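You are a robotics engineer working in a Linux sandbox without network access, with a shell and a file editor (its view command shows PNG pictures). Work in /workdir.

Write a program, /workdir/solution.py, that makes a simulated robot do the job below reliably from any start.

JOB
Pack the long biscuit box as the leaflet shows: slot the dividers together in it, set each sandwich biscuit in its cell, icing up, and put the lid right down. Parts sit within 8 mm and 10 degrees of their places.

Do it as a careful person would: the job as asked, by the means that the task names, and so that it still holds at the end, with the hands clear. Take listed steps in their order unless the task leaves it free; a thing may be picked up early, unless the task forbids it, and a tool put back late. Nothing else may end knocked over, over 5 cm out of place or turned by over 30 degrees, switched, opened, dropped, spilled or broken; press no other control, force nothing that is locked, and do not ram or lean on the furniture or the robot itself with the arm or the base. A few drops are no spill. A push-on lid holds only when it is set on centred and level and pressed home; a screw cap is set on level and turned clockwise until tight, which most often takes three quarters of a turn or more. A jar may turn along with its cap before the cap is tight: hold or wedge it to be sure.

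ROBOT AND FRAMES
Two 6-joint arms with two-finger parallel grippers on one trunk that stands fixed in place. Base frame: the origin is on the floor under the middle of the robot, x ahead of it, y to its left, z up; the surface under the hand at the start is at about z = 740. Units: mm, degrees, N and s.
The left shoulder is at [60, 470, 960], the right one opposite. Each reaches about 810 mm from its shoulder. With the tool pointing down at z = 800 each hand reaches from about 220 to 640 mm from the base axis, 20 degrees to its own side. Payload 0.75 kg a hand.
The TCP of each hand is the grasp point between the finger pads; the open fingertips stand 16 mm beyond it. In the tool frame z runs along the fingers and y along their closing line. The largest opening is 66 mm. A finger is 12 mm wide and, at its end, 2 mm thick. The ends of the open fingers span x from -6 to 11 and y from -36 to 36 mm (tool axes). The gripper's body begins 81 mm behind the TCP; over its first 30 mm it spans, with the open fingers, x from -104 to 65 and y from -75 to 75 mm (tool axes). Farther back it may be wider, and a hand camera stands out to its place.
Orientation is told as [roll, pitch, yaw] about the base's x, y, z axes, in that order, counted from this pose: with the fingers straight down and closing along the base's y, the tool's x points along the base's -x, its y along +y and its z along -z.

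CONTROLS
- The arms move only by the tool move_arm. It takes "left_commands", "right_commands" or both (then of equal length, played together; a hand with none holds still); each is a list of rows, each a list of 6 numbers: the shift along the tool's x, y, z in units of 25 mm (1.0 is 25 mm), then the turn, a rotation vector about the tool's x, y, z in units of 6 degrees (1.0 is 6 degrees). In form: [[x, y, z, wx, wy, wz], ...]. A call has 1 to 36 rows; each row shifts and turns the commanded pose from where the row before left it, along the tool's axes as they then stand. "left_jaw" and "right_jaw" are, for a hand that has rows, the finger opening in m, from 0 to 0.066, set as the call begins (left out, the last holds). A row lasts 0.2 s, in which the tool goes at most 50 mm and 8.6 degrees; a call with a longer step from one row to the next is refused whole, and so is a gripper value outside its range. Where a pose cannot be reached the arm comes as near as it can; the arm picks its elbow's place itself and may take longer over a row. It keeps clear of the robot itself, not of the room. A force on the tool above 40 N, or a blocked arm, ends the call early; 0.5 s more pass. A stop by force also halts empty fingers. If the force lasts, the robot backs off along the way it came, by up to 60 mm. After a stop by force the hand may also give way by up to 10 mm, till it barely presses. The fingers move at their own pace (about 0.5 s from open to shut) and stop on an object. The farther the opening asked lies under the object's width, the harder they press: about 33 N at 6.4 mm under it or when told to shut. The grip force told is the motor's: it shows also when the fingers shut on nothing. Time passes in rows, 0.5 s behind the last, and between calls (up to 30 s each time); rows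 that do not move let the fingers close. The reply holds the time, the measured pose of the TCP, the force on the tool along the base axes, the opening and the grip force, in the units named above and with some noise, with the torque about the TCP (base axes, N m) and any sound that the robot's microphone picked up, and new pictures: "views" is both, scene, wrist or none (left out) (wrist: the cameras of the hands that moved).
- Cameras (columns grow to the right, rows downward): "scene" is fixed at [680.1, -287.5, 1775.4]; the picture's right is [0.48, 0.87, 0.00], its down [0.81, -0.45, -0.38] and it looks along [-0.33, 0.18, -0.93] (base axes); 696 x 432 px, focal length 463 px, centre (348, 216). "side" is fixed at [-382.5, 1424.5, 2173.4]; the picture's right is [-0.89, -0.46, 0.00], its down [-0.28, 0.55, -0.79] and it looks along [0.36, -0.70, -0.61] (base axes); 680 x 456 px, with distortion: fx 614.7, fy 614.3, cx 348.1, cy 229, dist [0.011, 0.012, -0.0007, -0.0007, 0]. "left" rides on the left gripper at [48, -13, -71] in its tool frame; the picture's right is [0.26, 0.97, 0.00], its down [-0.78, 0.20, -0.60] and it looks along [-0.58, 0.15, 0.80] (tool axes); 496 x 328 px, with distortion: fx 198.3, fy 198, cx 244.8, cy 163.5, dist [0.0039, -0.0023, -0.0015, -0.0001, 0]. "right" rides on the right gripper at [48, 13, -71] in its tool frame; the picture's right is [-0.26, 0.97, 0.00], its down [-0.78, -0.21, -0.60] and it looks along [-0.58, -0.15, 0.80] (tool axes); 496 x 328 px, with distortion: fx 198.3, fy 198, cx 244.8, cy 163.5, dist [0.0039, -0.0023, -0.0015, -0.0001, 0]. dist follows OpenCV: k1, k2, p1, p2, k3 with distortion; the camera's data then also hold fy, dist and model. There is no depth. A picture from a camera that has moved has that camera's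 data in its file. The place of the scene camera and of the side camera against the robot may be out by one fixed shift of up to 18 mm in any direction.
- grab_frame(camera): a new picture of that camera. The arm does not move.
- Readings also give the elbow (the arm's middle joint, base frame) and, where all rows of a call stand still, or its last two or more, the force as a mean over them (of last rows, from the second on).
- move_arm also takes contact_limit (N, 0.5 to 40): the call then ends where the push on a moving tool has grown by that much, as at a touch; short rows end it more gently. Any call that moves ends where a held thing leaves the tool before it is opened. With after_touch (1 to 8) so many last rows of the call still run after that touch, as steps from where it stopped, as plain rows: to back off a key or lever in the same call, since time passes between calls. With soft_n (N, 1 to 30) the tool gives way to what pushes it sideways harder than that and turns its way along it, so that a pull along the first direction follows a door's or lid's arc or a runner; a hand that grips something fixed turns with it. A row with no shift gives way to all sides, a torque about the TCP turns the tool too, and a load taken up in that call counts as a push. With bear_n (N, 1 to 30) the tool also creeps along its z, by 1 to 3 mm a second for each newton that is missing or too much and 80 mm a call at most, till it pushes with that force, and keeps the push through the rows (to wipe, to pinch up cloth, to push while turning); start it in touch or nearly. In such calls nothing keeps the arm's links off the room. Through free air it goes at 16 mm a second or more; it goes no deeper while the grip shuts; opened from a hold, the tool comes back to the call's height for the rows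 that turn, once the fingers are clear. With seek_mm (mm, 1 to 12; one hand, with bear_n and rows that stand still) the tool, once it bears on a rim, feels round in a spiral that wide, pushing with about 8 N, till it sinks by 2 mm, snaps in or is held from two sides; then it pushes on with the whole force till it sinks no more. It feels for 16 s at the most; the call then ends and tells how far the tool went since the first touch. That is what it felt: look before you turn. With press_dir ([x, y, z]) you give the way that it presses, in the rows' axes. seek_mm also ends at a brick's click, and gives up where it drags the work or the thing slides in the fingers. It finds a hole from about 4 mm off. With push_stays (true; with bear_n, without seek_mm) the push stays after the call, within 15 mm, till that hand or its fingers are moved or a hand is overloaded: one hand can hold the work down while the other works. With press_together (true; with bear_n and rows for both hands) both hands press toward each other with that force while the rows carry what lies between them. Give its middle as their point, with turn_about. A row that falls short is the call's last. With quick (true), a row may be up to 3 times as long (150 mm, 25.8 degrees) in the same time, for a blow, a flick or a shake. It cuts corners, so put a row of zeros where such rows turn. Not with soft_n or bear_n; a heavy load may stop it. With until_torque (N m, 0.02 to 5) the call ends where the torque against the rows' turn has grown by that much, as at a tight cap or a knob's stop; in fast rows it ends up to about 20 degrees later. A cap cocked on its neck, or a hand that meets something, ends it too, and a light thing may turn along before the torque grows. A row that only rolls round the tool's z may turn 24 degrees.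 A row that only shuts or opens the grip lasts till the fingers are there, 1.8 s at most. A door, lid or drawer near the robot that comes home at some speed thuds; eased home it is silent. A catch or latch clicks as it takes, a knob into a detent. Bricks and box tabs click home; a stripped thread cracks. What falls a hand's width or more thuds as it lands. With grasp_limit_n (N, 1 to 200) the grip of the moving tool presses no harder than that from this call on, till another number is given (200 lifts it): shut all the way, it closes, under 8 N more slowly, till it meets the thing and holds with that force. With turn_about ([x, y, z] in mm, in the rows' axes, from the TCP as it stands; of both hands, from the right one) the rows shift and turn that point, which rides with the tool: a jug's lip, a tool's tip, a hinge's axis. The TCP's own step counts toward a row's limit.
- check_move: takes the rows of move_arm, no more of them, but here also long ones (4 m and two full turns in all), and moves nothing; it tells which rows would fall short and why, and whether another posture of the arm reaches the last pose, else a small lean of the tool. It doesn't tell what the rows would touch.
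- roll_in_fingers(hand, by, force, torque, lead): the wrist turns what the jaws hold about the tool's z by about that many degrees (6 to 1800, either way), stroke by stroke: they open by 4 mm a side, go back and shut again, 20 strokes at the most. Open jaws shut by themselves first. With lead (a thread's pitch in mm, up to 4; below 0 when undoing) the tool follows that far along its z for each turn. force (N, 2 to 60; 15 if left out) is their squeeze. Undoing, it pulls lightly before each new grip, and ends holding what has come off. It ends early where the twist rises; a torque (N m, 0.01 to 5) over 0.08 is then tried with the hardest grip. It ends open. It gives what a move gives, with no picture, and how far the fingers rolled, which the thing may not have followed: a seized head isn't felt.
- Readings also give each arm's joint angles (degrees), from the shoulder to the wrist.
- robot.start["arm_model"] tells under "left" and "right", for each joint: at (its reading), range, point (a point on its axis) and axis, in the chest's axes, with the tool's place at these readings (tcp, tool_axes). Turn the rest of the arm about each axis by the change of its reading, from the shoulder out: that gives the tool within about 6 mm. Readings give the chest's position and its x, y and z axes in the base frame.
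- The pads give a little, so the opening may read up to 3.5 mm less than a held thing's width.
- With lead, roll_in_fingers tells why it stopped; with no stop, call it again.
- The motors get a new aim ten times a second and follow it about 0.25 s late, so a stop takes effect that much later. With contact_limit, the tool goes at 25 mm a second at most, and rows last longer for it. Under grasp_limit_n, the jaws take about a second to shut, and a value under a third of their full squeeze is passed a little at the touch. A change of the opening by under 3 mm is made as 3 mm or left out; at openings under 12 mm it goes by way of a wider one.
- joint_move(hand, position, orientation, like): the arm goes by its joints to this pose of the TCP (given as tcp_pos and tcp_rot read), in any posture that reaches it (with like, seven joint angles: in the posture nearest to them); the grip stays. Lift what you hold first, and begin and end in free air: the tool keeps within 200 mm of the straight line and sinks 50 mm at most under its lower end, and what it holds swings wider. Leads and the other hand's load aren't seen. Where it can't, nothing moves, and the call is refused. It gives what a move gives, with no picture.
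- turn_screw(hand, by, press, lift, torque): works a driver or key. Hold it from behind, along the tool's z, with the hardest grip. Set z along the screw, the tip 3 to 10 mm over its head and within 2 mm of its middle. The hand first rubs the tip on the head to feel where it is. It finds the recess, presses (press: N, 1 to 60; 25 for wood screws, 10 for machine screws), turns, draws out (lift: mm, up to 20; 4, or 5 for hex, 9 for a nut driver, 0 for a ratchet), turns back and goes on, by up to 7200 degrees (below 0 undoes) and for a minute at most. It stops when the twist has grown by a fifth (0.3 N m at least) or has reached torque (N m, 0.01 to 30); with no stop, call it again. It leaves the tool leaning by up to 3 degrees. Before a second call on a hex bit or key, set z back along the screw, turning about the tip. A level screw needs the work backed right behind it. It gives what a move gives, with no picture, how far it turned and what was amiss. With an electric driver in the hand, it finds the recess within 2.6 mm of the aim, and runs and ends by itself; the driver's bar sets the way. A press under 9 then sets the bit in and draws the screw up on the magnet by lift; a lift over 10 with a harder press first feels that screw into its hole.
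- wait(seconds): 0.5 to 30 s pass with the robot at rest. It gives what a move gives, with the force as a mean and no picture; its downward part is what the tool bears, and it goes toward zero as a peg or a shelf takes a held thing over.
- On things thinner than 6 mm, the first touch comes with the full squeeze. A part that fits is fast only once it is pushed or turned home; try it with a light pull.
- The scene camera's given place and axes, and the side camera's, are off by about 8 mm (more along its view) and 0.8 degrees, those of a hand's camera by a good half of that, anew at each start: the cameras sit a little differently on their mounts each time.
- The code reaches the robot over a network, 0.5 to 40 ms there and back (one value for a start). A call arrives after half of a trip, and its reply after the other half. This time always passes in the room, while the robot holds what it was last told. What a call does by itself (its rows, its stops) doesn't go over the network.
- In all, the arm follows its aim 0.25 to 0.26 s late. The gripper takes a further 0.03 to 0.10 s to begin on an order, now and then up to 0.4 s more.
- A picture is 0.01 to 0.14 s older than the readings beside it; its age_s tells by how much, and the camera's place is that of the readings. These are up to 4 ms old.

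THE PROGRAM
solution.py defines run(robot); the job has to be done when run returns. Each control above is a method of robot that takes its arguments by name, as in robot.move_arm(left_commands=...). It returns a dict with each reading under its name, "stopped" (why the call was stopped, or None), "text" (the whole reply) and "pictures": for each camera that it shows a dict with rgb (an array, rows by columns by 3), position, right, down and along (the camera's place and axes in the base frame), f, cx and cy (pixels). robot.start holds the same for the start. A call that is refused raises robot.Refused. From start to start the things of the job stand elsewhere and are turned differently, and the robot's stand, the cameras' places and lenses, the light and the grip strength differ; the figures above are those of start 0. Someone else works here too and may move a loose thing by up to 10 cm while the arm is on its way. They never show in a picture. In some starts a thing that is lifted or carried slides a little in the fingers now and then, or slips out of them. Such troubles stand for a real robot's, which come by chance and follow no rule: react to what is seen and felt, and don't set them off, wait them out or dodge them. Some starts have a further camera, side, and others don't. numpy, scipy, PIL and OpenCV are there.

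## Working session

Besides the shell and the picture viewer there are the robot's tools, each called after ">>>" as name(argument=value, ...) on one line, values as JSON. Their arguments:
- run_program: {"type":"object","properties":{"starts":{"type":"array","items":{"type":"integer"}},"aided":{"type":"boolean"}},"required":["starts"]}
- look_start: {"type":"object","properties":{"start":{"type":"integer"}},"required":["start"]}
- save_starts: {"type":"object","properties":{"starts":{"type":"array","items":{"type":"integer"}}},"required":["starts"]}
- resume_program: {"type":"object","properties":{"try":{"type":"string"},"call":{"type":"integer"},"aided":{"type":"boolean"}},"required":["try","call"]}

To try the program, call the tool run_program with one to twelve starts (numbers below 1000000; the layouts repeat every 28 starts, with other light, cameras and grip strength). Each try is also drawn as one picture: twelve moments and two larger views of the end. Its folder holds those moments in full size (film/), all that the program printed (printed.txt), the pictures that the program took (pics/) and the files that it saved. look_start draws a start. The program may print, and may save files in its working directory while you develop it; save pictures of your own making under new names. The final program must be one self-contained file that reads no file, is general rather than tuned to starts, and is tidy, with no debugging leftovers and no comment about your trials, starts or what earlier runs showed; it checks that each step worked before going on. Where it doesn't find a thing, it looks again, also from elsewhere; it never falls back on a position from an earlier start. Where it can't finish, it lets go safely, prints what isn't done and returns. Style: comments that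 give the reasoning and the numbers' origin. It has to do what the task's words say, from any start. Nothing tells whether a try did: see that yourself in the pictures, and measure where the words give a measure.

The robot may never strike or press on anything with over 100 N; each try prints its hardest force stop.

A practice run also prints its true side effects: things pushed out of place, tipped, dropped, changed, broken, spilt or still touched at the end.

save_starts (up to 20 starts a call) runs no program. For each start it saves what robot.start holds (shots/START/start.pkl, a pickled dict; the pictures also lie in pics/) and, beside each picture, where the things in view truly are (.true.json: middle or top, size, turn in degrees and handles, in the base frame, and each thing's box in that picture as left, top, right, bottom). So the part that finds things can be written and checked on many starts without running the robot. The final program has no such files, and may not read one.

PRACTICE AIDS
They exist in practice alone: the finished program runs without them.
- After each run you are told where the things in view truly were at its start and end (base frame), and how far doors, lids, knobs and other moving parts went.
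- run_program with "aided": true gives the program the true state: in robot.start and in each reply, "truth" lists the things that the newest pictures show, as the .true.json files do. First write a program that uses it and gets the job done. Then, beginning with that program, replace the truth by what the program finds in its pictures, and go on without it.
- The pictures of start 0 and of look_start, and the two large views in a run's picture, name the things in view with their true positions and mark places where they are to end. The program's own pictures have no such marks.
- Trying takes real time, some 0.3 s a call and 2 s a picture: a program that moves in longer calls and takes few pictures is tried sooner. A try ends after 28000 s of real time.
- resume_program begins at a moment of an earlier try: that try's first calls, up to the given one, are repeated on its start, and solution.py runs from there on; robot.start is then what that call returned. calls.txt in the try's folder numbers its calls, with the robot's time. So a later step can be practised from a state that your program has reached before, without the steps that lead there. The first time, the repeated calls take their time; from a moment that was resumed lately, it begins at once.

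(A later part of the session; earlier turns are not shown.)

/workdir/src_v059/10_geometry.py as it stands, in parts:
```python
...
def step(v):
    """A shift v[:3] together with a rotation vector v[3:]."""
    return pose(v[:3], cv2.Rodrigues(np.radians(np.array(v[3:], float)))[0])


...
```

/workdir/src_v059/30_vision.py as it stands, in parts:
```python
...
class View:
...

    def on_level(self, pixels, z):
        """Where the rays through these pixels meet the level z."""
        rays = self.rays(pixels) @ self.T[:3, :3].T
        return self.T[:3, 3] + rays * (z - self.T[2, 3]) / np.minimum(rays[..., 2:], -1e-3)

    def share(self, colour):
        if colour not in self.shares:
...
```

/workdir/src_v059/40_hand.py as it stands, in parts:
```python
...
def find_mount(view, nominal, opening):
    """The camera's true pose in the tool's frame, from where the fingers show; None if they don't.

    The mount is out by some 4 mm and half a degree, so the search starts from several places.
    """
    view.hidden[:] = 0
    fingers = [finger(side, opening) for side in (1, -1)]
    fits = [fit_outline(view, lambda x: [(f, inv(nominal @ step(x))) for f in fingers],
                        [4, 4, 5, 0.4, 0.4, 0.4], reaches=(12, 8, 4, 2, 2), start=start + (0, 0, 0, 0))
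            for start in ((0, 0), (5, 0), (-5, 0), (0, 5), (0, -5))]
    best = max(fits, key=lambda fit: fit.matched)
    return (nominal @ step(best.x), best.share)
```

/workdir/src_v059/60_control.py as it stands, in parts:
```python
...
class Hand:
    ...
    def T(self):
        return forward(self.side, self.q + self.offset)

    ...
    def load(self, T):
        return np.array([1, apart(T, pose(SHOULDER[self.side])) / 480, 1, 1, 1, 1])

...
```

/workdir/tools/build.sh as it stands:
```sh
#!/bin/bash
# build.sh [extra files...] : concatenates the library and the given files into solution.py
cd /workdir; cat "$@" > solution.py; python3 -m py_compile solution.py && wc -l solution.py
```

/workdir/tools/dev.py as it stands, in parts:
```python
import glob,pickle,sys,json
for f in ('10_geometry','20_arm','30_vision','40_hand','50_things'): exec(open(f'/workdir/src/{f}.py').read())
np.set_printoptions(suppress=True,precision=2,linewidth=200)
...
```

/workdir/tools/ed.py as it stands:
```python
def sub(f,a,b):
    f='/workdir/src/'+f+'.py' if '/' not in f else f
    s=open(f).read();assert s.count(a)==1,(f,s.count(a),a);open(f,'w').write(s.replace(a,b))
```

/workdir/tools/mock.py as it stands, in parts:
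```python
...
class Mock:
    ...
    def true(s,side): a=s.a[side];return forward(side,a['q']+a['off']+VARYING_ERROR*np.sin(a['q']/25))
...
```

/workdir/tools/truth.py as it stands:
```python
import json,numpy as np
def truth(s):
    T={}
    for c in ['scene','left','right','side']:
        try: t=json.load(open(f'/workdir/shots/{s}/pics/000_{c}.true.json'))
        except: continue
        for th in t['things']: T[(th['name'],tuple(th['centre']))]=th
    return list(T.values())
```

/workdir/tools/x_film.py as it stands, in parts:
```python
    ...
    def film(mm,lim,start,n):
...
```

```bash
cd /workdir; ls runs/062_start157/film; python3 -c "
from PIL import Image
im=Image.open('runs/062_start157/film.png');print(im.size)"; grep -v '^   fit' runs/062_start157/log.txt | cut -c1-170 | grep 'shut\|TROUBLE\|IN BOX\|LOW\|-> box\|-> lid\|MEASURED\|mv' | tail -62
```

```text
00_0s.png
01_35s.png
02_71s.png
03_119s.png
04_172s.png
05_242s.png
06_334s.png
07_460s.png
08_603s.png
09_745s.png
10_871s.png
11_982s.png
(1280, 1000)
      mv r by [-16.36  17.91   5.21] err [-0.21  1.66  2.12] str 574 sag [ 0.06 -0.95 -0.75 -0.03 -0.13  0.12]
      -> lid [620.0 -1.9 739.9] yaw -2.70 tilt 0.00 0.00 off [ 0.13 -0.02  0.14 -0.81 -1.44  2.29]
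      mv r by [ 2.78  9.59 -3.28] err [-0.83 -1.6  -3.34] str 585 sag [ 0.1  -0.93 -0.95 -0.1  -0.03  0.09]
      -> lid [619.4 -1.0 739.9] yaw -2.92 tilt 0.00 0.00 off [ 0.15 -0.02  0.14 -0.67 -1.45  2.36]
      mv r by [  0.43   2.06 -12.66] err [ 0.56 -1.13 -0.9 ] str 585 sag [ 0.12 -0.96 -0.93 -0.11 -0.06  0.07]
      mv r by [-0.56  1.13  0.9 ] err [ 0.47 -0.08 -0.75] str 585 sag [ 0.12 -1.   -0.89 -0.04 -0.04  0.02]
      mv r by [ -0.47   0.08 -15.25] err [0.6  0.38 0.34] str 586 sag [ 0.12 -1.   -0.89 -0.04 -0.04  0.02]
shut right 53.7 21.1 (25.0,) [623.9 2.5 767.5] yaw 30.13 tilt 0.17 -44.47
      mv r by [ 0.   0.  48.9] err [1.23 0.52 4.7 ] str 585 sag [ 0.12 -1.   -0.89 -0.04 -0.04  0.02]
      mv r by [-210.93   -0.86   -5.93] err [ 1.24 -0.31 -2.07] str 544 sag [ 0.2  -1.03 -0.9  -0.14  0.1   0.07]
      mv r by [ -1.39  -1.43 -13.52] err [-0.18  1.56  1.74] str 543 sag [ 0.2  -1.03 -0.9  -0.14  0.1   0.07]
      mv r by [ -93.92 -441.72  137.94] err [-0.22  1.21  2.31] str 329 sag [ 0.08 -0.91 -0.87 -0.09  0.04  0.  ]
      mv l by [ 110.31 -421.16 -114.41] err [ 0.29  0.48 -0.93] str 518 sag [-0.2  -1.06 -0.7   0.18 -0.07 -0.23]
      -> lid [395.3 -7.4 774.3] yaw -47.13 tilt 0.00 0.00 off [-0.13 -0.21  0.08  0.77 -1.32  1.7 ]
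      mv l by [-14.58 -14.55  10.58] err [-0.9  -1.17  0.16] str 518 sag [-0.16 -1.09 -0.63  0.19 -0.12 -0.26]
      -> lid [394.5 -8.5 774.3] yaw -46.94 tilt 0.00 0.00 off [-0.13 -0.18  0.09  0.67 -1.41  1.66]
      mv l by [  0.51   0.66 -16.12] err [ 0.63 -0.04 -0.13] str 516 sag [-0.17 -1.08 -0.67  0.18 -0.03 -0.24]
      mv l by [ -0.63   0.04 -15.87] err [ 0.49  0.19 -0.23] str 515 sag [-0.17 -1.08 -0.67  0.18 -0.03 -0.24]
shut left 45.1 20.8 (25.0,) [396.2 -10.4 797.3] yaw -46.59 tilt -0.05 -20.09
      mv l by [ 0.    0.   14.92] err [-0.53  0.53 -0.35] str 515 sag [-0.17 -1.08 -0.67  0.18 -0.03 -0.24]
      mv l by [13.44  7.57 -1.97] err [-0.9  -0.34 -2.3 ] str 561 sag [-0.15 -1.2  -0.57  0.18 -0.11 -0.18]
      -> box [410.4 3.5 739.9] yaw 8.82 tilt 0.00 0.00 off [-0.17 -0.18  0.06  0.51 -1.5   1.62]
   IN BOX lid [-2.3 -6.7 43.5] yaw 1.56 tilt 0.33 -6.23
      mv l by [ 0.    0.   12.01] err [-0.49 -0.34 -0.92] str 563 sag [-0.15 -1.2  -0.57  0.18 -0.11 -0.18]
      mv l by [ 0.18  2.23 -8.12] err [-0.94 -2.03 -0.98] str 566 sag [-0.1  -1.31 -0.42  0.22 -0.14 -0.17]
      -> box [411.0 3.3 739.9] yaw 8.71 tilt 0.00 0.00 off [-0.17 -0.18  0.06  0.72 -1.52  1.63]
   IN BOX lid [-5.7 -6.8 45.4] yaw 0.24 tilt 0.02 -0.42
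      mv l by [-1.15  0.78 -1.06] err [ 0.52 -0.03  0.16] str 566 sag [-0.09 -1.33 -0.38  0.15 -0.17 -0.08]
      -> box [411.2 3.1 739.9] yaw 8.68 tilt 0.00 0.00 off [-0.17 -0.16  0.05  0.72 -1.63  1.59]
   IN BOX lid [-4.9 -5.2 44.1] yaw -0.07 tilt 1.60 -4.35
      mv l by [-0.1  -0.05 -7.7 ] err [-1.1  -1.63  1.08] str 566 sag [-0.09 -1.33 -0.38  0.15 -0.17 -0.08]
      mv l by [ 7.38 10.18 -1.08] err [-0.7  -1.53  1.7 ] str 562 sag [-0.09 -1.33 -0.38  0.15 -0.17 -0.08]
      mv l by [  1.57   1.58 -11.69] err [-1.81 -2.24  1.34] str 562 sag [-0.09 -1.33 -0.38  0.15 -0.17 -0.08]
      mv l by [  0.56   0.54 -15.84] err [ 2.2  -1.66 12.15] str 562 sag [-0.09 -1.33 -0.38  0.15 -0.17 -0.08]
   LOW lid [0.4 -1.5 24.1] yaw -0.33 tilt 0.03 2.68
TROUBLE the lid doesn't go down
      mv l by [ 0.    0.   27.12] err [-0.61  0.36 -0.04] str 565 sag [-0.09 -1.33 -0.38  0.15 -0.17 -0.08]
      mv l by [-19.47 -11.76  -2.58] err [-0.8  -1.15  2.42] str 527 sag [-0.05 -1.23 -0.43  0.13 -0.11 -0.05]
      mv l by [  1.67   1.42 -16.31] err [-0.47 -1.76  3.51] str 524 sag [-0.05 -1.23 -0.43  0.13 -0.11 -0.05]
      mv l by [ 2.37  1.74 27.87] err [ 0.35 -0.73  2.9 ] str 518 sag [-0.03 -1.14 -0.45  0.09 -0.07  0.01]
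      -> lid [399.4 -17.2 774.3] yaw -46.89 tilt 0.00 0.00 off [-0.17 -0.14  0.08  0.4  -1.71  1.62]
      mv l by [ 4.26 -8.32 -2.58] err [-0.87  0.68 -2.  ] str 528 sag [-0.04 -1.14 -0.57  0.13  0.02 -0.09]
      -> lid [399.3 -17.5 774.3] yaw -46.87 tilt 0.00 0.00 off [-0.17 -0.15  0.08  0.42 -1.66  1.63]
      mv l by [  0.79  -1.04 -14.17] err [0.97 0.63 0.1 ] str 526 sag [-0.04 -1.16 -0.52  0.02 -0.04  0.01]
      mv l by [-0.97 -0.63 -0.1 ] err [-0.4  -0.08  0.02] str 526 sag [-0.05 -1.13 -0.59  0.1   0.03 -0.06]
      mv l by [  0.4    0.08 -16.02] err [0.32 0.49 0.74] str 525 sag [-0.05 -1.13 -0.59  0.1   0.03 -0.06]
shut left 45.1 21.2 (25.0,) [400.8 -18.2 796.8] yaw -46.58 tilt 0.05 -19.76
      mv l by [ 0.    0.   15.64] err [0.77 0.93 0.24] str 526 sag [-0.05 -1.13 -0.59  0.1   0.03 -0.06]
      mv l by [ 8.31 15.1  -2.66] err [-0.62  1.31 -2.68] str 559 sag [-0.06 -1.17 -0.65  0.11  0.04 -0.07]
      -> box [411.0 2.4 739.9] yaw 8.61 tilt 0.00 0.00 off [-0.17 -0.2   0.06  0.52 -1.44  1.65]
   IN BOX lid [-4.0 -2.5 45.9] yaw -0.19 tilt 0.45 -0.08
      mv l by [-2.16 -3.54 -1.42] err [0.57 0.29 0.16] str 560 sag [-0.09 -1.18 -0.61  0.17  0.01 -0.02]
      -> box [411.6 2.2 739.9] yaw 8.68 tilt 0.00 0.00 off [-0.17 -0.15  0.07  0.59 -1.57  1.58]
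   IN BOX lid [-4.7 -4.7 43.6] yaw 0.15 tilt 1.40 -4.30
      mv l by [-0.23 -0.65 -7.24] err [-0.67  1.06 -1.56] str 561 sag [-0.09 -1.18 -0.61  0.17  0.01 -0.02]
      mv l by [6.95 7.48 1.56] err [-1.95 -2.23  0.06] str 557 sag [-0.09 -1.18 -0.61  0.17  0.01 -0.02]
      mv l by [  2.68   2.19 -10.11] err [-2.86 -0.87 -2.38] str 556 sag [-0.09 -1.18 -0.61  0.17  0.01 -0.02]
      mv l by [  1.61  -0.84 -12.12] err [-0.17 -1.19  5.98] str 556 sag [-0.09 -1.18 -0.61  0.17  0.01 -0.02]
   LOW lid [-0.5 -1.5 17.8] yaw 0.01 tilt -0.02 0.19
      mv l by [0.   0.   7.79] err [ 0.67 -1.68  1.37] str 558 sag [-0.09 -1.18 -0.61  0.17  0.01 -0.02]
   MEASURED lid [-0.3 -0.0 -0.0] yaw 0.20 tilt 0.01 -0.06
      mv l by [-113.56  420.21  151.03] err [-1.39  1.17 -1.34] str 316 sag [-0.07 -1.11 -0.76  0.07  0.1   0.05]
```

View /workdir/runs/062_start157/film.png

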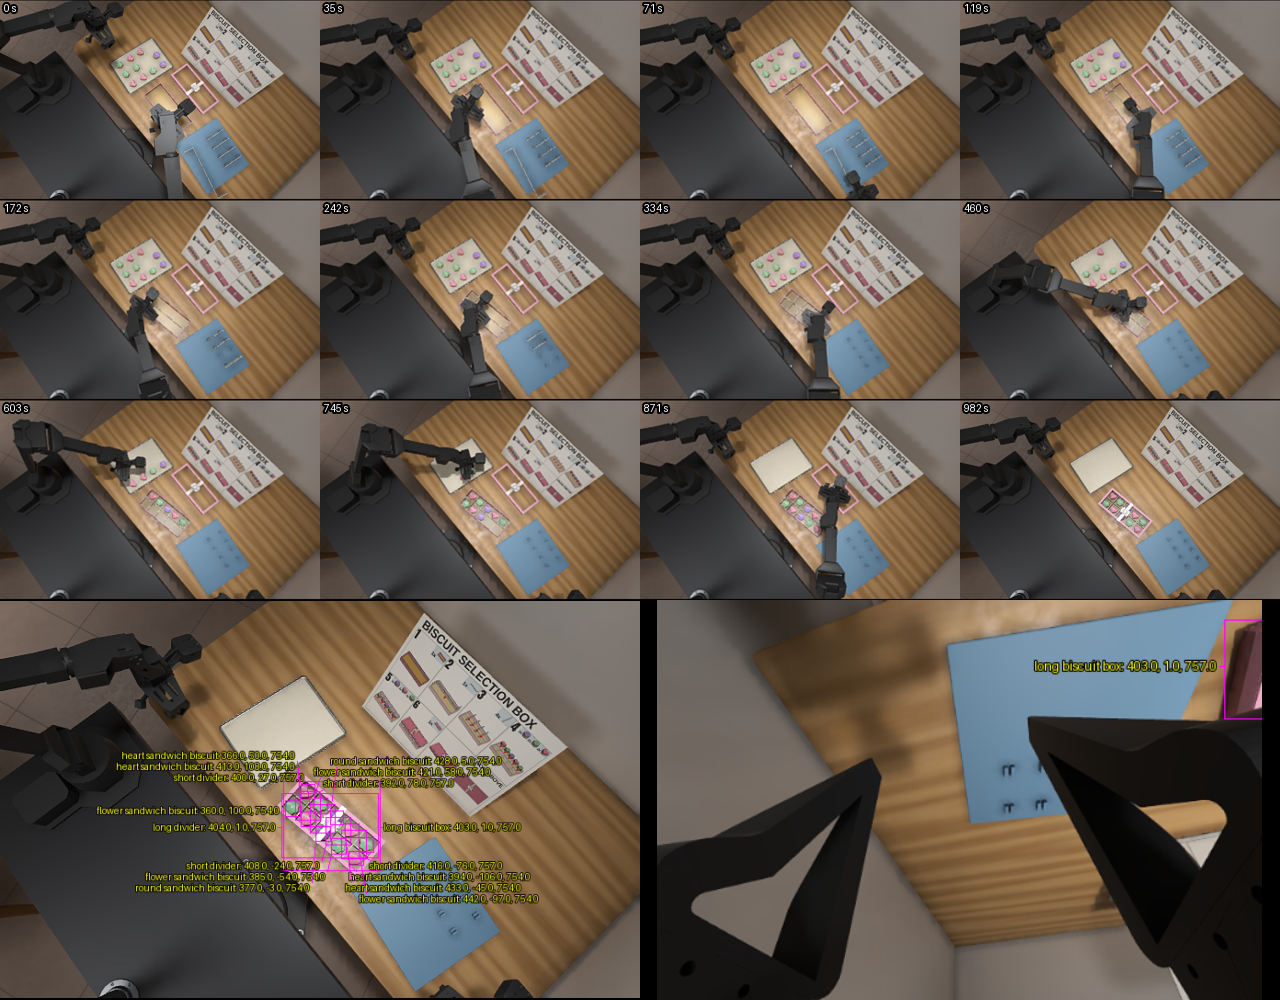

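```bash
cd /workdir; grep -v '^   fit' runs/062_start158/log.txt | cut -c1-150 | sed 's/sag.*//; s/off.*//' | grep 'shut\|TROUBLE\|IN BOX\|LOW\|-> box\|MEASURED\|mv' | awk '/TROUBLE/{t=NR} {l[NR]=$0} END{for(i=t-52;i<=t+25;i++)print l[i]}'
```

```text
      mv r by [ -0.42   0.44 -15.93] err [ 1.72 -0.45  0.47] str 408 
      mv r by [-1.72  0.45 -0.47] err [ 1.89 -0.64  0.67] str 408 
      mv r by [-1.89  0.64 -0.67] err [-0.49 -0.64 -0.85] str 408 
shut right 1.0 33.2 (200.0,) [504.5 -457.2 760.4] yaw -6.01 tilt -0.01 -9.77
      mv r by [ 0.    0.   43.58] err [1.65 0.97 1.33] str 412 
      mv r by [-116.1   450.43   -1.71] err [ 2.09 -1.57  0.22] str 538 
      -> box [409.5 -21.7 739.9] yaw 8.85 tilt 0.00 0.00 
   IN BOX short divider [2.6 27.4 50.9] yaw 22.48 tilt 0.69 -0.02
      mv r by [ -2.39  -1.76 -13.46] err [ 1.27 -0.16  0.94] str 536 
      mv r by [-1.27  0.16 -0.94] err [ 1.2  -0.26  0.05] str 536 
      mv r by [-1.2   0.26 -9.05] err [ 0.34 -0.67 -1.08] str 535 
      mv r by [-2.91  7.73 -0.92] err [ 0.44 -1.27 -1.42] str 549 
      -> box [410.5 -23.3 739.9] yaw 9.14 tilt 0.00 0.00 
   IN BOX short divider [0.0 25.7 26.4] yaw 0.25 tilt -0.70 -0.11
      mv r by [-0.02  0.25 -7.73] err [-0.28  0.3   0.46] str 547 
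      mv r by [  0.28  -0.3  -12.46] err [-0.09  0.6   0.47] str 546 
      mv r by [ 0.09 -0.6  -5.47] err [0.31 0.64 0.67] str 546 
      mv r by [ 0.   0.  30.9] err [-0.58  0.47  0.72] str 549 
      -> box [408.6 -21.1 740.0] yaw 9.07 tilt 0.00 0.00 
   MEASURED short divider [-1.5 0.3 -0.8] yaw -0.32 tilt 0.73 0.41
      mv r by [ 122.63 -357.38    1.91] err [-1.28  1.73  0.62] str 467 
      mv r by [  6.72  -3.36 -14.8 ] err [-1.32  2.67 -0.01] str 468 
      mv r by [ 1.32 -2.67  0.01] err [-0.74  1.9   0.31] str 468 
      mv r by [ 0.74 -1.9  -0.31] err [-1.25  0.63 -1.07] str 468 
      mv r by [ 1.25 -0.63  1.07] err [ 0.49  0.47 -0.09] str 468 
      mv r by [ -0.49  -0.47 -15.91] err [-0.47  0.28 -0.32] str 467 
shut right 0.8 32.5 (200.0,) [512.1 -357.2 760.3] yaw -6.02 tilt -0.03 0.19
      mv r by [ 0.    0.   43.32] err [-0.36  0.64 -0.98] str 471 
      mv r by [-116.28  298.98    0.76] err [ 1.64 -2.63 -0.55] str 535 
      -> box [408.4 -21.8 740.0] yaw 9.30 tilt 0.00 0.00 
   IN BOX short divider [3.1 -26.2 50.9] yaw 22.26 tilt 0.47 -0.52
      mv r by [ -2.94  -0.35 -13.3 ] err [ 1.75 -0.73 -0.31] str 533 
      mv r by [-1.75  0.73  0.31] err [-0.29 -2.58 -2.16] str 533 
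      mv r by [0.29 2.58 2.16] err [1.27 0.49 0.08] str 533 
      mv r by [-1.27 -0.49 -9.08] err [1.43 0.17 0.56] str 533 
      mv r by [-4.41  7.7  -2.56] err [0.56 0.09 0.1 ] str 537 
      -> box [408.9 -22.0 740.0] yaw 9.32 tilt 0.00 0.00 
   IN BOX short divider [-0.1 -25.2 26.9] yaw -0.03 tilt -0.02 0.16
      mv r by [ 0.21 -0.8  -8.37] err [0.63 1.73 0.7 ] str 536 
      mv r by [-0.63 -1.73 -0.7 ] err [-0.19  0.5  -0.42] str 536 
      mv r by [  0.19  -0.5  -11.58] err [2.02 1.24 6.09] str 536 
      mv r by [-2.02 -1.24 13.71] err [ 0.27  0.52 -0.1 ] str 537 
      -> box [409.7 -22.0 739.9] yaw 9.46 tilt 0.00 0.00 
   IN BOX short divider [-0.4 -25.3 27.8] yaw -0.01 tilt 0.09 -0.06
      mv r by [ 0.49 -0.65 -9.18] err [0.33 1.3  1.1 ] str 537 
      mv r by [-0.33 -1.3  -1.1 ] err [ 0.08 -0.33 -0.75] str 537 
      mv r by [ -0.08   0.33 -11.25] err [2.11 2.57 6.36] str 536 
      mv r by [-2.11 -2.57 13.44] err [0.04 1.09 0.68] str 537 
      -> box [410.9 -20.1 740.0] yaw 9.55 tilt 0.00 0.00 
   IN BOX short divider [-1.0 -26.4 27.5] yaw -0.17 tilt 0.34 -0.58
      mv r by [ 1.03  0.6  -8.72] err [-0.75 -0.69  0.37] str 540 
      mv r by [  0.75   0.69 -12.37] err [2.08 1.99 6.66] str 539 
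TROUBLE the short divider doesn't go into its slot
      mv r by [ 0.    0.   35.48] err [-1.09  0.02 -0.13] str 543 
      mv r by [ 2.04 -9.84 -0.21] err [0.17 1.83 0.68] str 538 
      -> box [411.3 -19.0 740.0] yaw 9.81 tilt 0.00 0.00 
   IN BOX short divider [-0.4 -26.0 48.5] yaw 23.08 tilt -0.06 -0.35
      mv r by [  0.41   0.12 -10.98] err [1.39 1.54 2.31] str 538 
      mv r by [-1.39 -1.54 -2.31] err [-0.33 -0.7  -0.04] str 538 
      mv r by [ 0.33  0.7  -8.96] err [-0.06 -0.29 -1.26] str 537 
      mv r by [-3.01  8.11 -0.74] err [-0.11 -0.56 -1.38] str 542 
      -> box [411.9 -20.2 740.0] yaw 9.77 tilt 0.00 0.00 
   IN BOX short divider [-0.8 -25.5 25.5] yaw 0.15 tilt -0.26 0.44
      mv r by [ 0.77 -0.33 -7.07] err [-0.86 -0.25 -1.43] str 540 
      mv r by [  0.86   0.25 -10.57] err [ 0.05  0.27 -0.05] str 540 
      mv r by [-0.05 -0.27 -4.95] err [0.01 0.26 1.95] str 540 
      mv r by [ 0.    0.   31.82] err [-0.3  -0.03  0.02] str 541 
      -> box [411.5 -19.0 740.0] yaw 9.73 tilt 0.00 0.00 
   MEASURED short divider [-1.4 0.1 -0.7] yaw 0.04 tilt 0.52 0.22
      mv r by [  73.73 -316.69  145.81] err [-1.8   0.5  -1.64] str 465 
      mv r by [  53.09   62.27 -141.34] err [-0.62 -0.25  0.9 ] str 492 
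      mv r by [ -0.15  -4.01 -15.67] err [-0.34  1.57  1.14] str 487 
      mv r by [ 0.34 -1.57 -1.14] err [-0.01  1.66  0.65] str 487 
      mv r by [ 0.01 -1.66 -0.65] err [-1.61  0.01 -0.38] str 487 
      mv r by [ 1.61 -0.01  0.38] err [ 0.78 -0.28  0.27] str 487 
      mv r by [ -0.78   0.28 -16.27] err [ 1.98 -0.05  0.52] str 487 
      mv r by [-1.98  0.05 -0.52] err [-0.23 -0.21 -0.11] str 487 
shut right 0.8 32.9 (200.0,) [518.4 -308.2 760.6] yaw -5.96 tilt 0.04 0.24
```

```bash
cd /workdir; for r in runs/059_start* runs/062_start*; do echo -n "$r: "; grep 'MEASURED lid' $r/log.txt | tail -1; done; for r in runs/062_start*; do echo "$r: $(grep -c 'IN BOX short' $r/log.txt) $(grep -A12 'MEASURED long' $r/log.txt | head -0) $(grep -- '-> box' $r/log.txt | sed -n '12,14p' | cut -c14-45 | tr '\n' ' ')"; done
```

```text
runs/059_start128:    MEASURED lid [-0.4 0.5 0.5] yaw 0.15 tilt 0.07 -0.47
runs/059_start129: runs/059_start130: runs/059_start131:    MEASURED lid [0.8 1.2 0.9] yaw 0.14 tilt 0.19 0.16
runs/059_start132:    MEASURED lid [0.8 0.8 0.2] yaw -0.04 tilt 0.26 -0.23
runs/059_start133:    MEASURED lid [0.2 1.8 0.5] yaw 0.08 tilt 0.29 0.06
runs/059_start134:    MEASURED lid [-0.4 1.7 1.6] yaw 0.12 tilt 0.55 0.21
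runs/059_start135:    MEASURED lid [1.4 0.9 0.2] yaw -0.06 tilt -0.08 -0.38
runs/059_start136:    MEASURED lid [1.2 -0.2 0.4] yaw 0.03 tilt -0.09 -0.18
runs/059_start137:    MEASURED lid [1.0 0.9 0.8] yaw 0.07 tilt -0.04 -0.08
runs/059_start138:    MEASURED lid [-0.3 0.4 0.6] yaw 0.25 tilt -0.21 -0.18
runs/059_start139:    MEASURED lid [1.1 -0.3 1.0] yaw -0.10 tilt 0.08 0.09
runs/062_start129:    MEASURED lid [-1.1 -0.4 -0.2] yaw -0.01 tilt 0.33 0.30
runs/062_start130:    MEASURED lid [-0.8 0.3 0.3] yaw -0.11 tilt 0.11 -0.04
runs/062_start144:    MEASURED lid [0.4 0.9 0.8] yaw 0.16 tilt 0.19 0.20
runs/062_start154:    MEASURED lid [1.1 1.3 1.1] yaw -0.08 tilt 0.20 0.08
runs/062_start157:    MEASURED lid [-0.3 -0.0 -0.0] yaw 0.20 tilt 0.01 -0.06
runs/062_start158:    MEASURED lid [1.4 0.2 -0.3] yaw 0.20 tilt 0.13 -0.43
runs/062_start185:    MEASURED lid [-1.3 0.0 0.4] yaw 0.08 tilt 0.09 -0.02
runs/062_start186:    MEASURED lid [1.3 1.4 0.6] yaw 0.17 tilt -0.07 0.12
runs/062_start129: 12  [432.4 6.4 740.0] yaw -1.95 tilt [431.5 6.9 740.0] yaw -1.81 tilt [431.1 6.9 740.0] yaw -1.77 tilt 
runs/062_start130: 8  [432.3 -15.9 740.0] yaw -0.68 ti [429.6 -16.1 739.9] yaw -0.91 ti [412.0 -25.0 739.9] yaw 9.05 til 
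runs/062_start144: 9  [443.6 -57.9 740.0] yaw -4.69 ti [444.2 -54.2 739.9] yaw -6.10 ti [446.4 -51.4 740.0] yaw -5.67 ti 
runs/062_start154: 8  [379.1 12.0 740.1] yaw 7.22 tilt [380.5 12.5 740.1] yaw 7.20 tilt [364.2 1.9 740.1] yaw 12.74 tilt 
runs/062_start157: 9  [433.9 9.1 739.9] yaw -1.73 tilt [432.5 10.1 739.9] yaw -1.67 til [432.2 9.4 739.9] yaw -1.61 tilt 
runs/062_start158: 12  [427.4 -12.3 739.9] yaw -0.02 ti [427.0 -12.7 739.9] yaw 0.11 til [409.0 -24.9 739.9] yaw 9.41 til 
runs/062_start185: 8  [432.1 8.3 739.9] yaw -2.47 tilt [431.6 8.7 739.9] yaw -2.51 tilt [405.2 -6.6 739.9] yaw 8.99 tilt 
runs/062_start186: 9  [430.9 -15.5 739.9] yaw -1.10 ti [430.2 -15.6 739.9] yaw -0.99 ti [410.0 -25.6 739.9] yaw 9.12 til 
```

```bash
cd /workdir; tools/build.sh src/*.py; cat > tools/unused.py <<'EOF'
import ast,re,collections
s=open('/workdir/solution.py').read();t=ast.parse(s)
names=collections.Counter()
for n in ast.walk(t):
    if isinstance(n,ast.Name) and isinstance(n.ctx,ast.Load): names[n.id]+=1
    if isinstance(n,ast.Attribute) and isinstance(n.ctx,ast.Load): names[n.attr]+=1
for n in ast.walk(t):
    if isinstance(n,(ast.FunctionDef,ast.ClassDef)) and not names[n.name] and not n.name.startswith('__'): print('def',n.name)
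    if isinstance(n,ast.Name) and isinstance(n.ctx,ast.Store) and not names[n.id]: print('name',n.id,n.lineno)
    if isinstance(n,ast.Attribute) and isinstance(n.ctx,ast.Store) and not names[n.attr]: print('attr',n.attr,n.lineno)
    if isinstance(n,ast.FunctionDef):
        used={m.id for m in ast.walk(n) if isinstance(m,ast.Name)}
        for a in n.args.args:
            if a.arg not in used and a.arg!='self': print('arg',n.name,a.arg)
    if isinstance(n,ast.Import):
        for a in n.names:
            if not names[a.asname or a.name]: print('import',a.name)
print('longest line',max(map(len,s.split('\n'))), sum(len(l)>125 for l in s.split('\n')))
EOF
python3 tools/unused.py; head -20 solution.py; grep -n -i 'start\b\|trial\|debug\|run \|tried' solution.py | grep '#\|"""' 
```

```text
1586 solution.py
arg fetch_lid kind
def run
def on_level
name _ 1212
name _ 1307
name _ 723
name _ 743
name _ 1067
name _ 1119
name _ 1243
name _ 1324
name _ 1326
name _ 1424
name _ 1497
name _ 1497
name _ 1354
name _ 1447
name _ 1494
name _ 1585
name _ 369
name _ 369
name _ 1391
longest line 127 1
import copy
import contextlib
import itertools

import cv2
import numpy as np
from scipy.linalg import block_diag
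from scipy.spatial import ConvexHull
from scipy.spatial.transform import Rotation

# ---------------------------------------------------------------------------------------------
# Poses are 4 x 4 matrices, lengths are in mm and angles in degrees.
# ---------------------------------------------------------------------------------------------

TABLE = 740.0


def pose(position=(0, 0, 0), rotation=None):
    T = np.eye(4)
    T[:3, 3] = position
91:# The arm, from robot.start["arm_model"]: waist, shoulder, elbow and a three-axis wrist.
803:        # A long thing's sides fit well even where its ends don't, so a poor fit is tried from farther along.
821:        that a grip leaves it; in case it has slid, a much wider play is tried as well."""
```

```bash
cd /workdir; ls shots | tr '\n' ' '; echo; ls shots/5 shots/5/pics 2>/dev/null | head -30; python3 - <<'EOF'
import json,glob
f=glob.glob('shots/5/**/*.true.json',recursive=True)[0]
d=json.load(open(f));print(d.keys());print(d['things'][0]);print(d['things'][-1])
EOF
ls tools | tr '\n' ' '; ls v | head -50 | tr '\n' ' '
```

```text
0 1 10 11 12 13 14 15 16 17 18 19 2 20 21 22 23 24 25 26 27 3 4 5 6 7 8 9 
shots/5:
pics
start.pkl

shots/5/pics:
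000_left.json
000_left.png
000_left.true.json
000_right.json
000_right.png
000_right.true.json
000_scene.json
000_scene.png
000_scene.true.json
000_side.json
000_side.png
000_side.true.json
dict_keys(['time_s', 'things'])
{'name': 'long biscuit box', 'centre': [469.0, -163.0, 757.0], 'size': [263.0, 107.0, 35.0], 'yaw': -92.0, 'tilt': 0, 'foot_top_z': [740.0, 775.0], 'box': [375, 187, 478, 258]}
{'name': 'heart sandwich biscuit', 'centre': [448.0, 52.0, 754.0], 'size': [39.0, 35.0, 21.0], 'yaw': -86.0, 'tilt': 0, 'foot_top_z': [744.0, 765.0], 'box': [360, 254, 374, 269]}
base.py build.sh debug.py dev.py e1.py e10.py e11.py e12.py e13.py e14.py e15.py e16.py e17.py e2.py e3.py e4.py e5.py e6.py e7.py e8.py e9.py ed.py geo.py gr.py gr2.py kin0.py lay.py lids.json mock.py mont.py multi.py rep.py show.py sum.py sum.sh t1.py t10.py t11.py t12.py t13.py t14.py t15.py t16.py t17.py t18.py t19.py t2.py t20.py t21.py t22.py t23.py t24.py t25.py t26.py t27.py t28.py t29.py t3.py t30.py t31.py t32.py t33.py t34.py t4.py t40.py t41.py t42.py t43.py t44.py t45.py t46.py t47.py t48.py t49.py t5.py t50.py t51.py t52.py t53.py t6.py t7.py t8.py t9.py truth.py unused.py x_anchor.py x_film.py x_grip.py x_wedge.py zoom.py a.png b.png fing.pkl o1.txt o2.txt sc0.png sc12.png sc18.png sc24.png sc6.png 
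```

```bash
cd /workdir; python3 - <<'EOF'
import json,cv2,numpy as np,pickle
# a crop of the leaflet from each layout's scene picture
tiles=[]
for L in (0,3,6,9,12,15,18,21,24,27):
    im=cv2.imread(f'shots/{L}/pics/000_scene.png')
    g=im.astype(int);w=((g.min(2)>110)&(np.ptp(g,axis=2)<28)).astype(np.uint8)
    tiles.append(cv2.resize(im[20:330,380:660],None,fx=1.1,fy=1.1,interpolation=cv2.INTER_CUBIC))
cv2.imwrite('v/a.png',np.vstack([np.hstack(tiles[:5]),np.hstack(tiles[5:])]))
EOF
```

```text
(no output)
```

View /workdir/v/a.png

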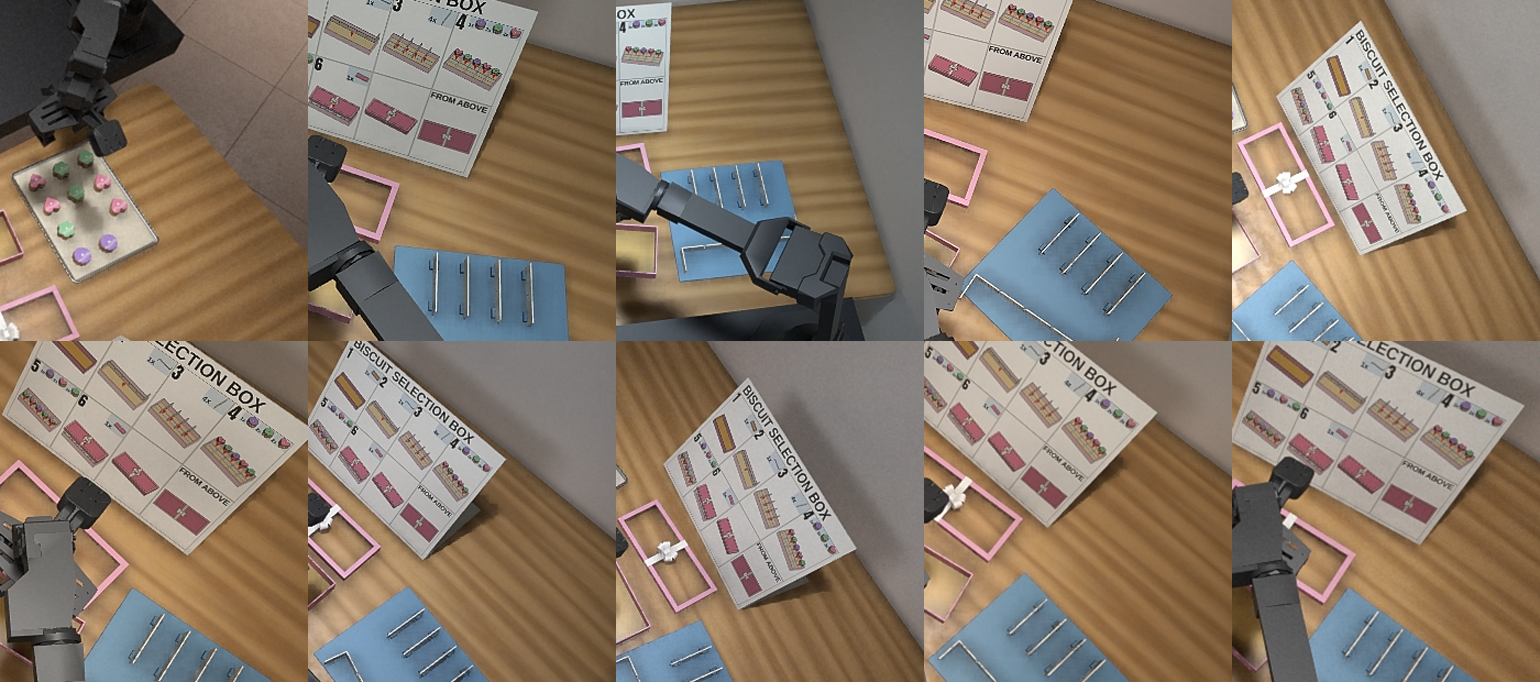

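```bash
cd /workdir; cat > /tmp/e.py <<'EOF'
exec(open('/workdir/tools/ed.py').read())
sub('10_geometry','''import copy
import contextlib
import itertools
''','''"""Packs the long biscuit box: the dividers, ten biscuits and the lid, in the leaflet's order.

The parts have a millimetre or two of play, while the arms' readings are out by several millimetres
and degrees. So all is measured with the hands' cameras, by laying a model of each thing on the
picture, and a held part is measured against the box in the same picture just before it goes in.
Every step is checked afterwards, and one that didn't work is done again.
"""

import contextlib
import copy
import itertools
''')
sub('30_vision','''    def on_level(self, pixels, z):
        """Where the rays through these pixels meet the level z."""
        rays = self.rays(pixels) @ self.T[:3, :3].T
        return self.T[:3, 3] + rays * (z - self.T[2, 3]) / np.minimum(rays[..., 2:], -1e-3)

''','')
sub('40_hand','''"""The camera's true pose in the tool's frame, from where the fingers show; None if they don't.
''','''"""The camera's true pose in the tool's frame, from where the fingers show, and how well they fit.
''')
sub('40_hand','''    return (nominal @ step(best.x), best.share)''','''    return nominal @ step(best.x), best.share''')
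EOF
python3 /tmp/e.py; tools/build.sh src/*.py; awk 'length>122{print FILENAME": "FNR": "length}' src/*.py; grep -n 'on_level' tools/debug.py tools/mock.py
```

```text
1589 solution.py
src/60_control.py: 136: 124
src/60_control.py: 214: 123
src/70_table.py: 179: 123
src/70_table.py: 213: 125
src/80_job.py: 22: 127
src/90_run.py: 36: 124
```

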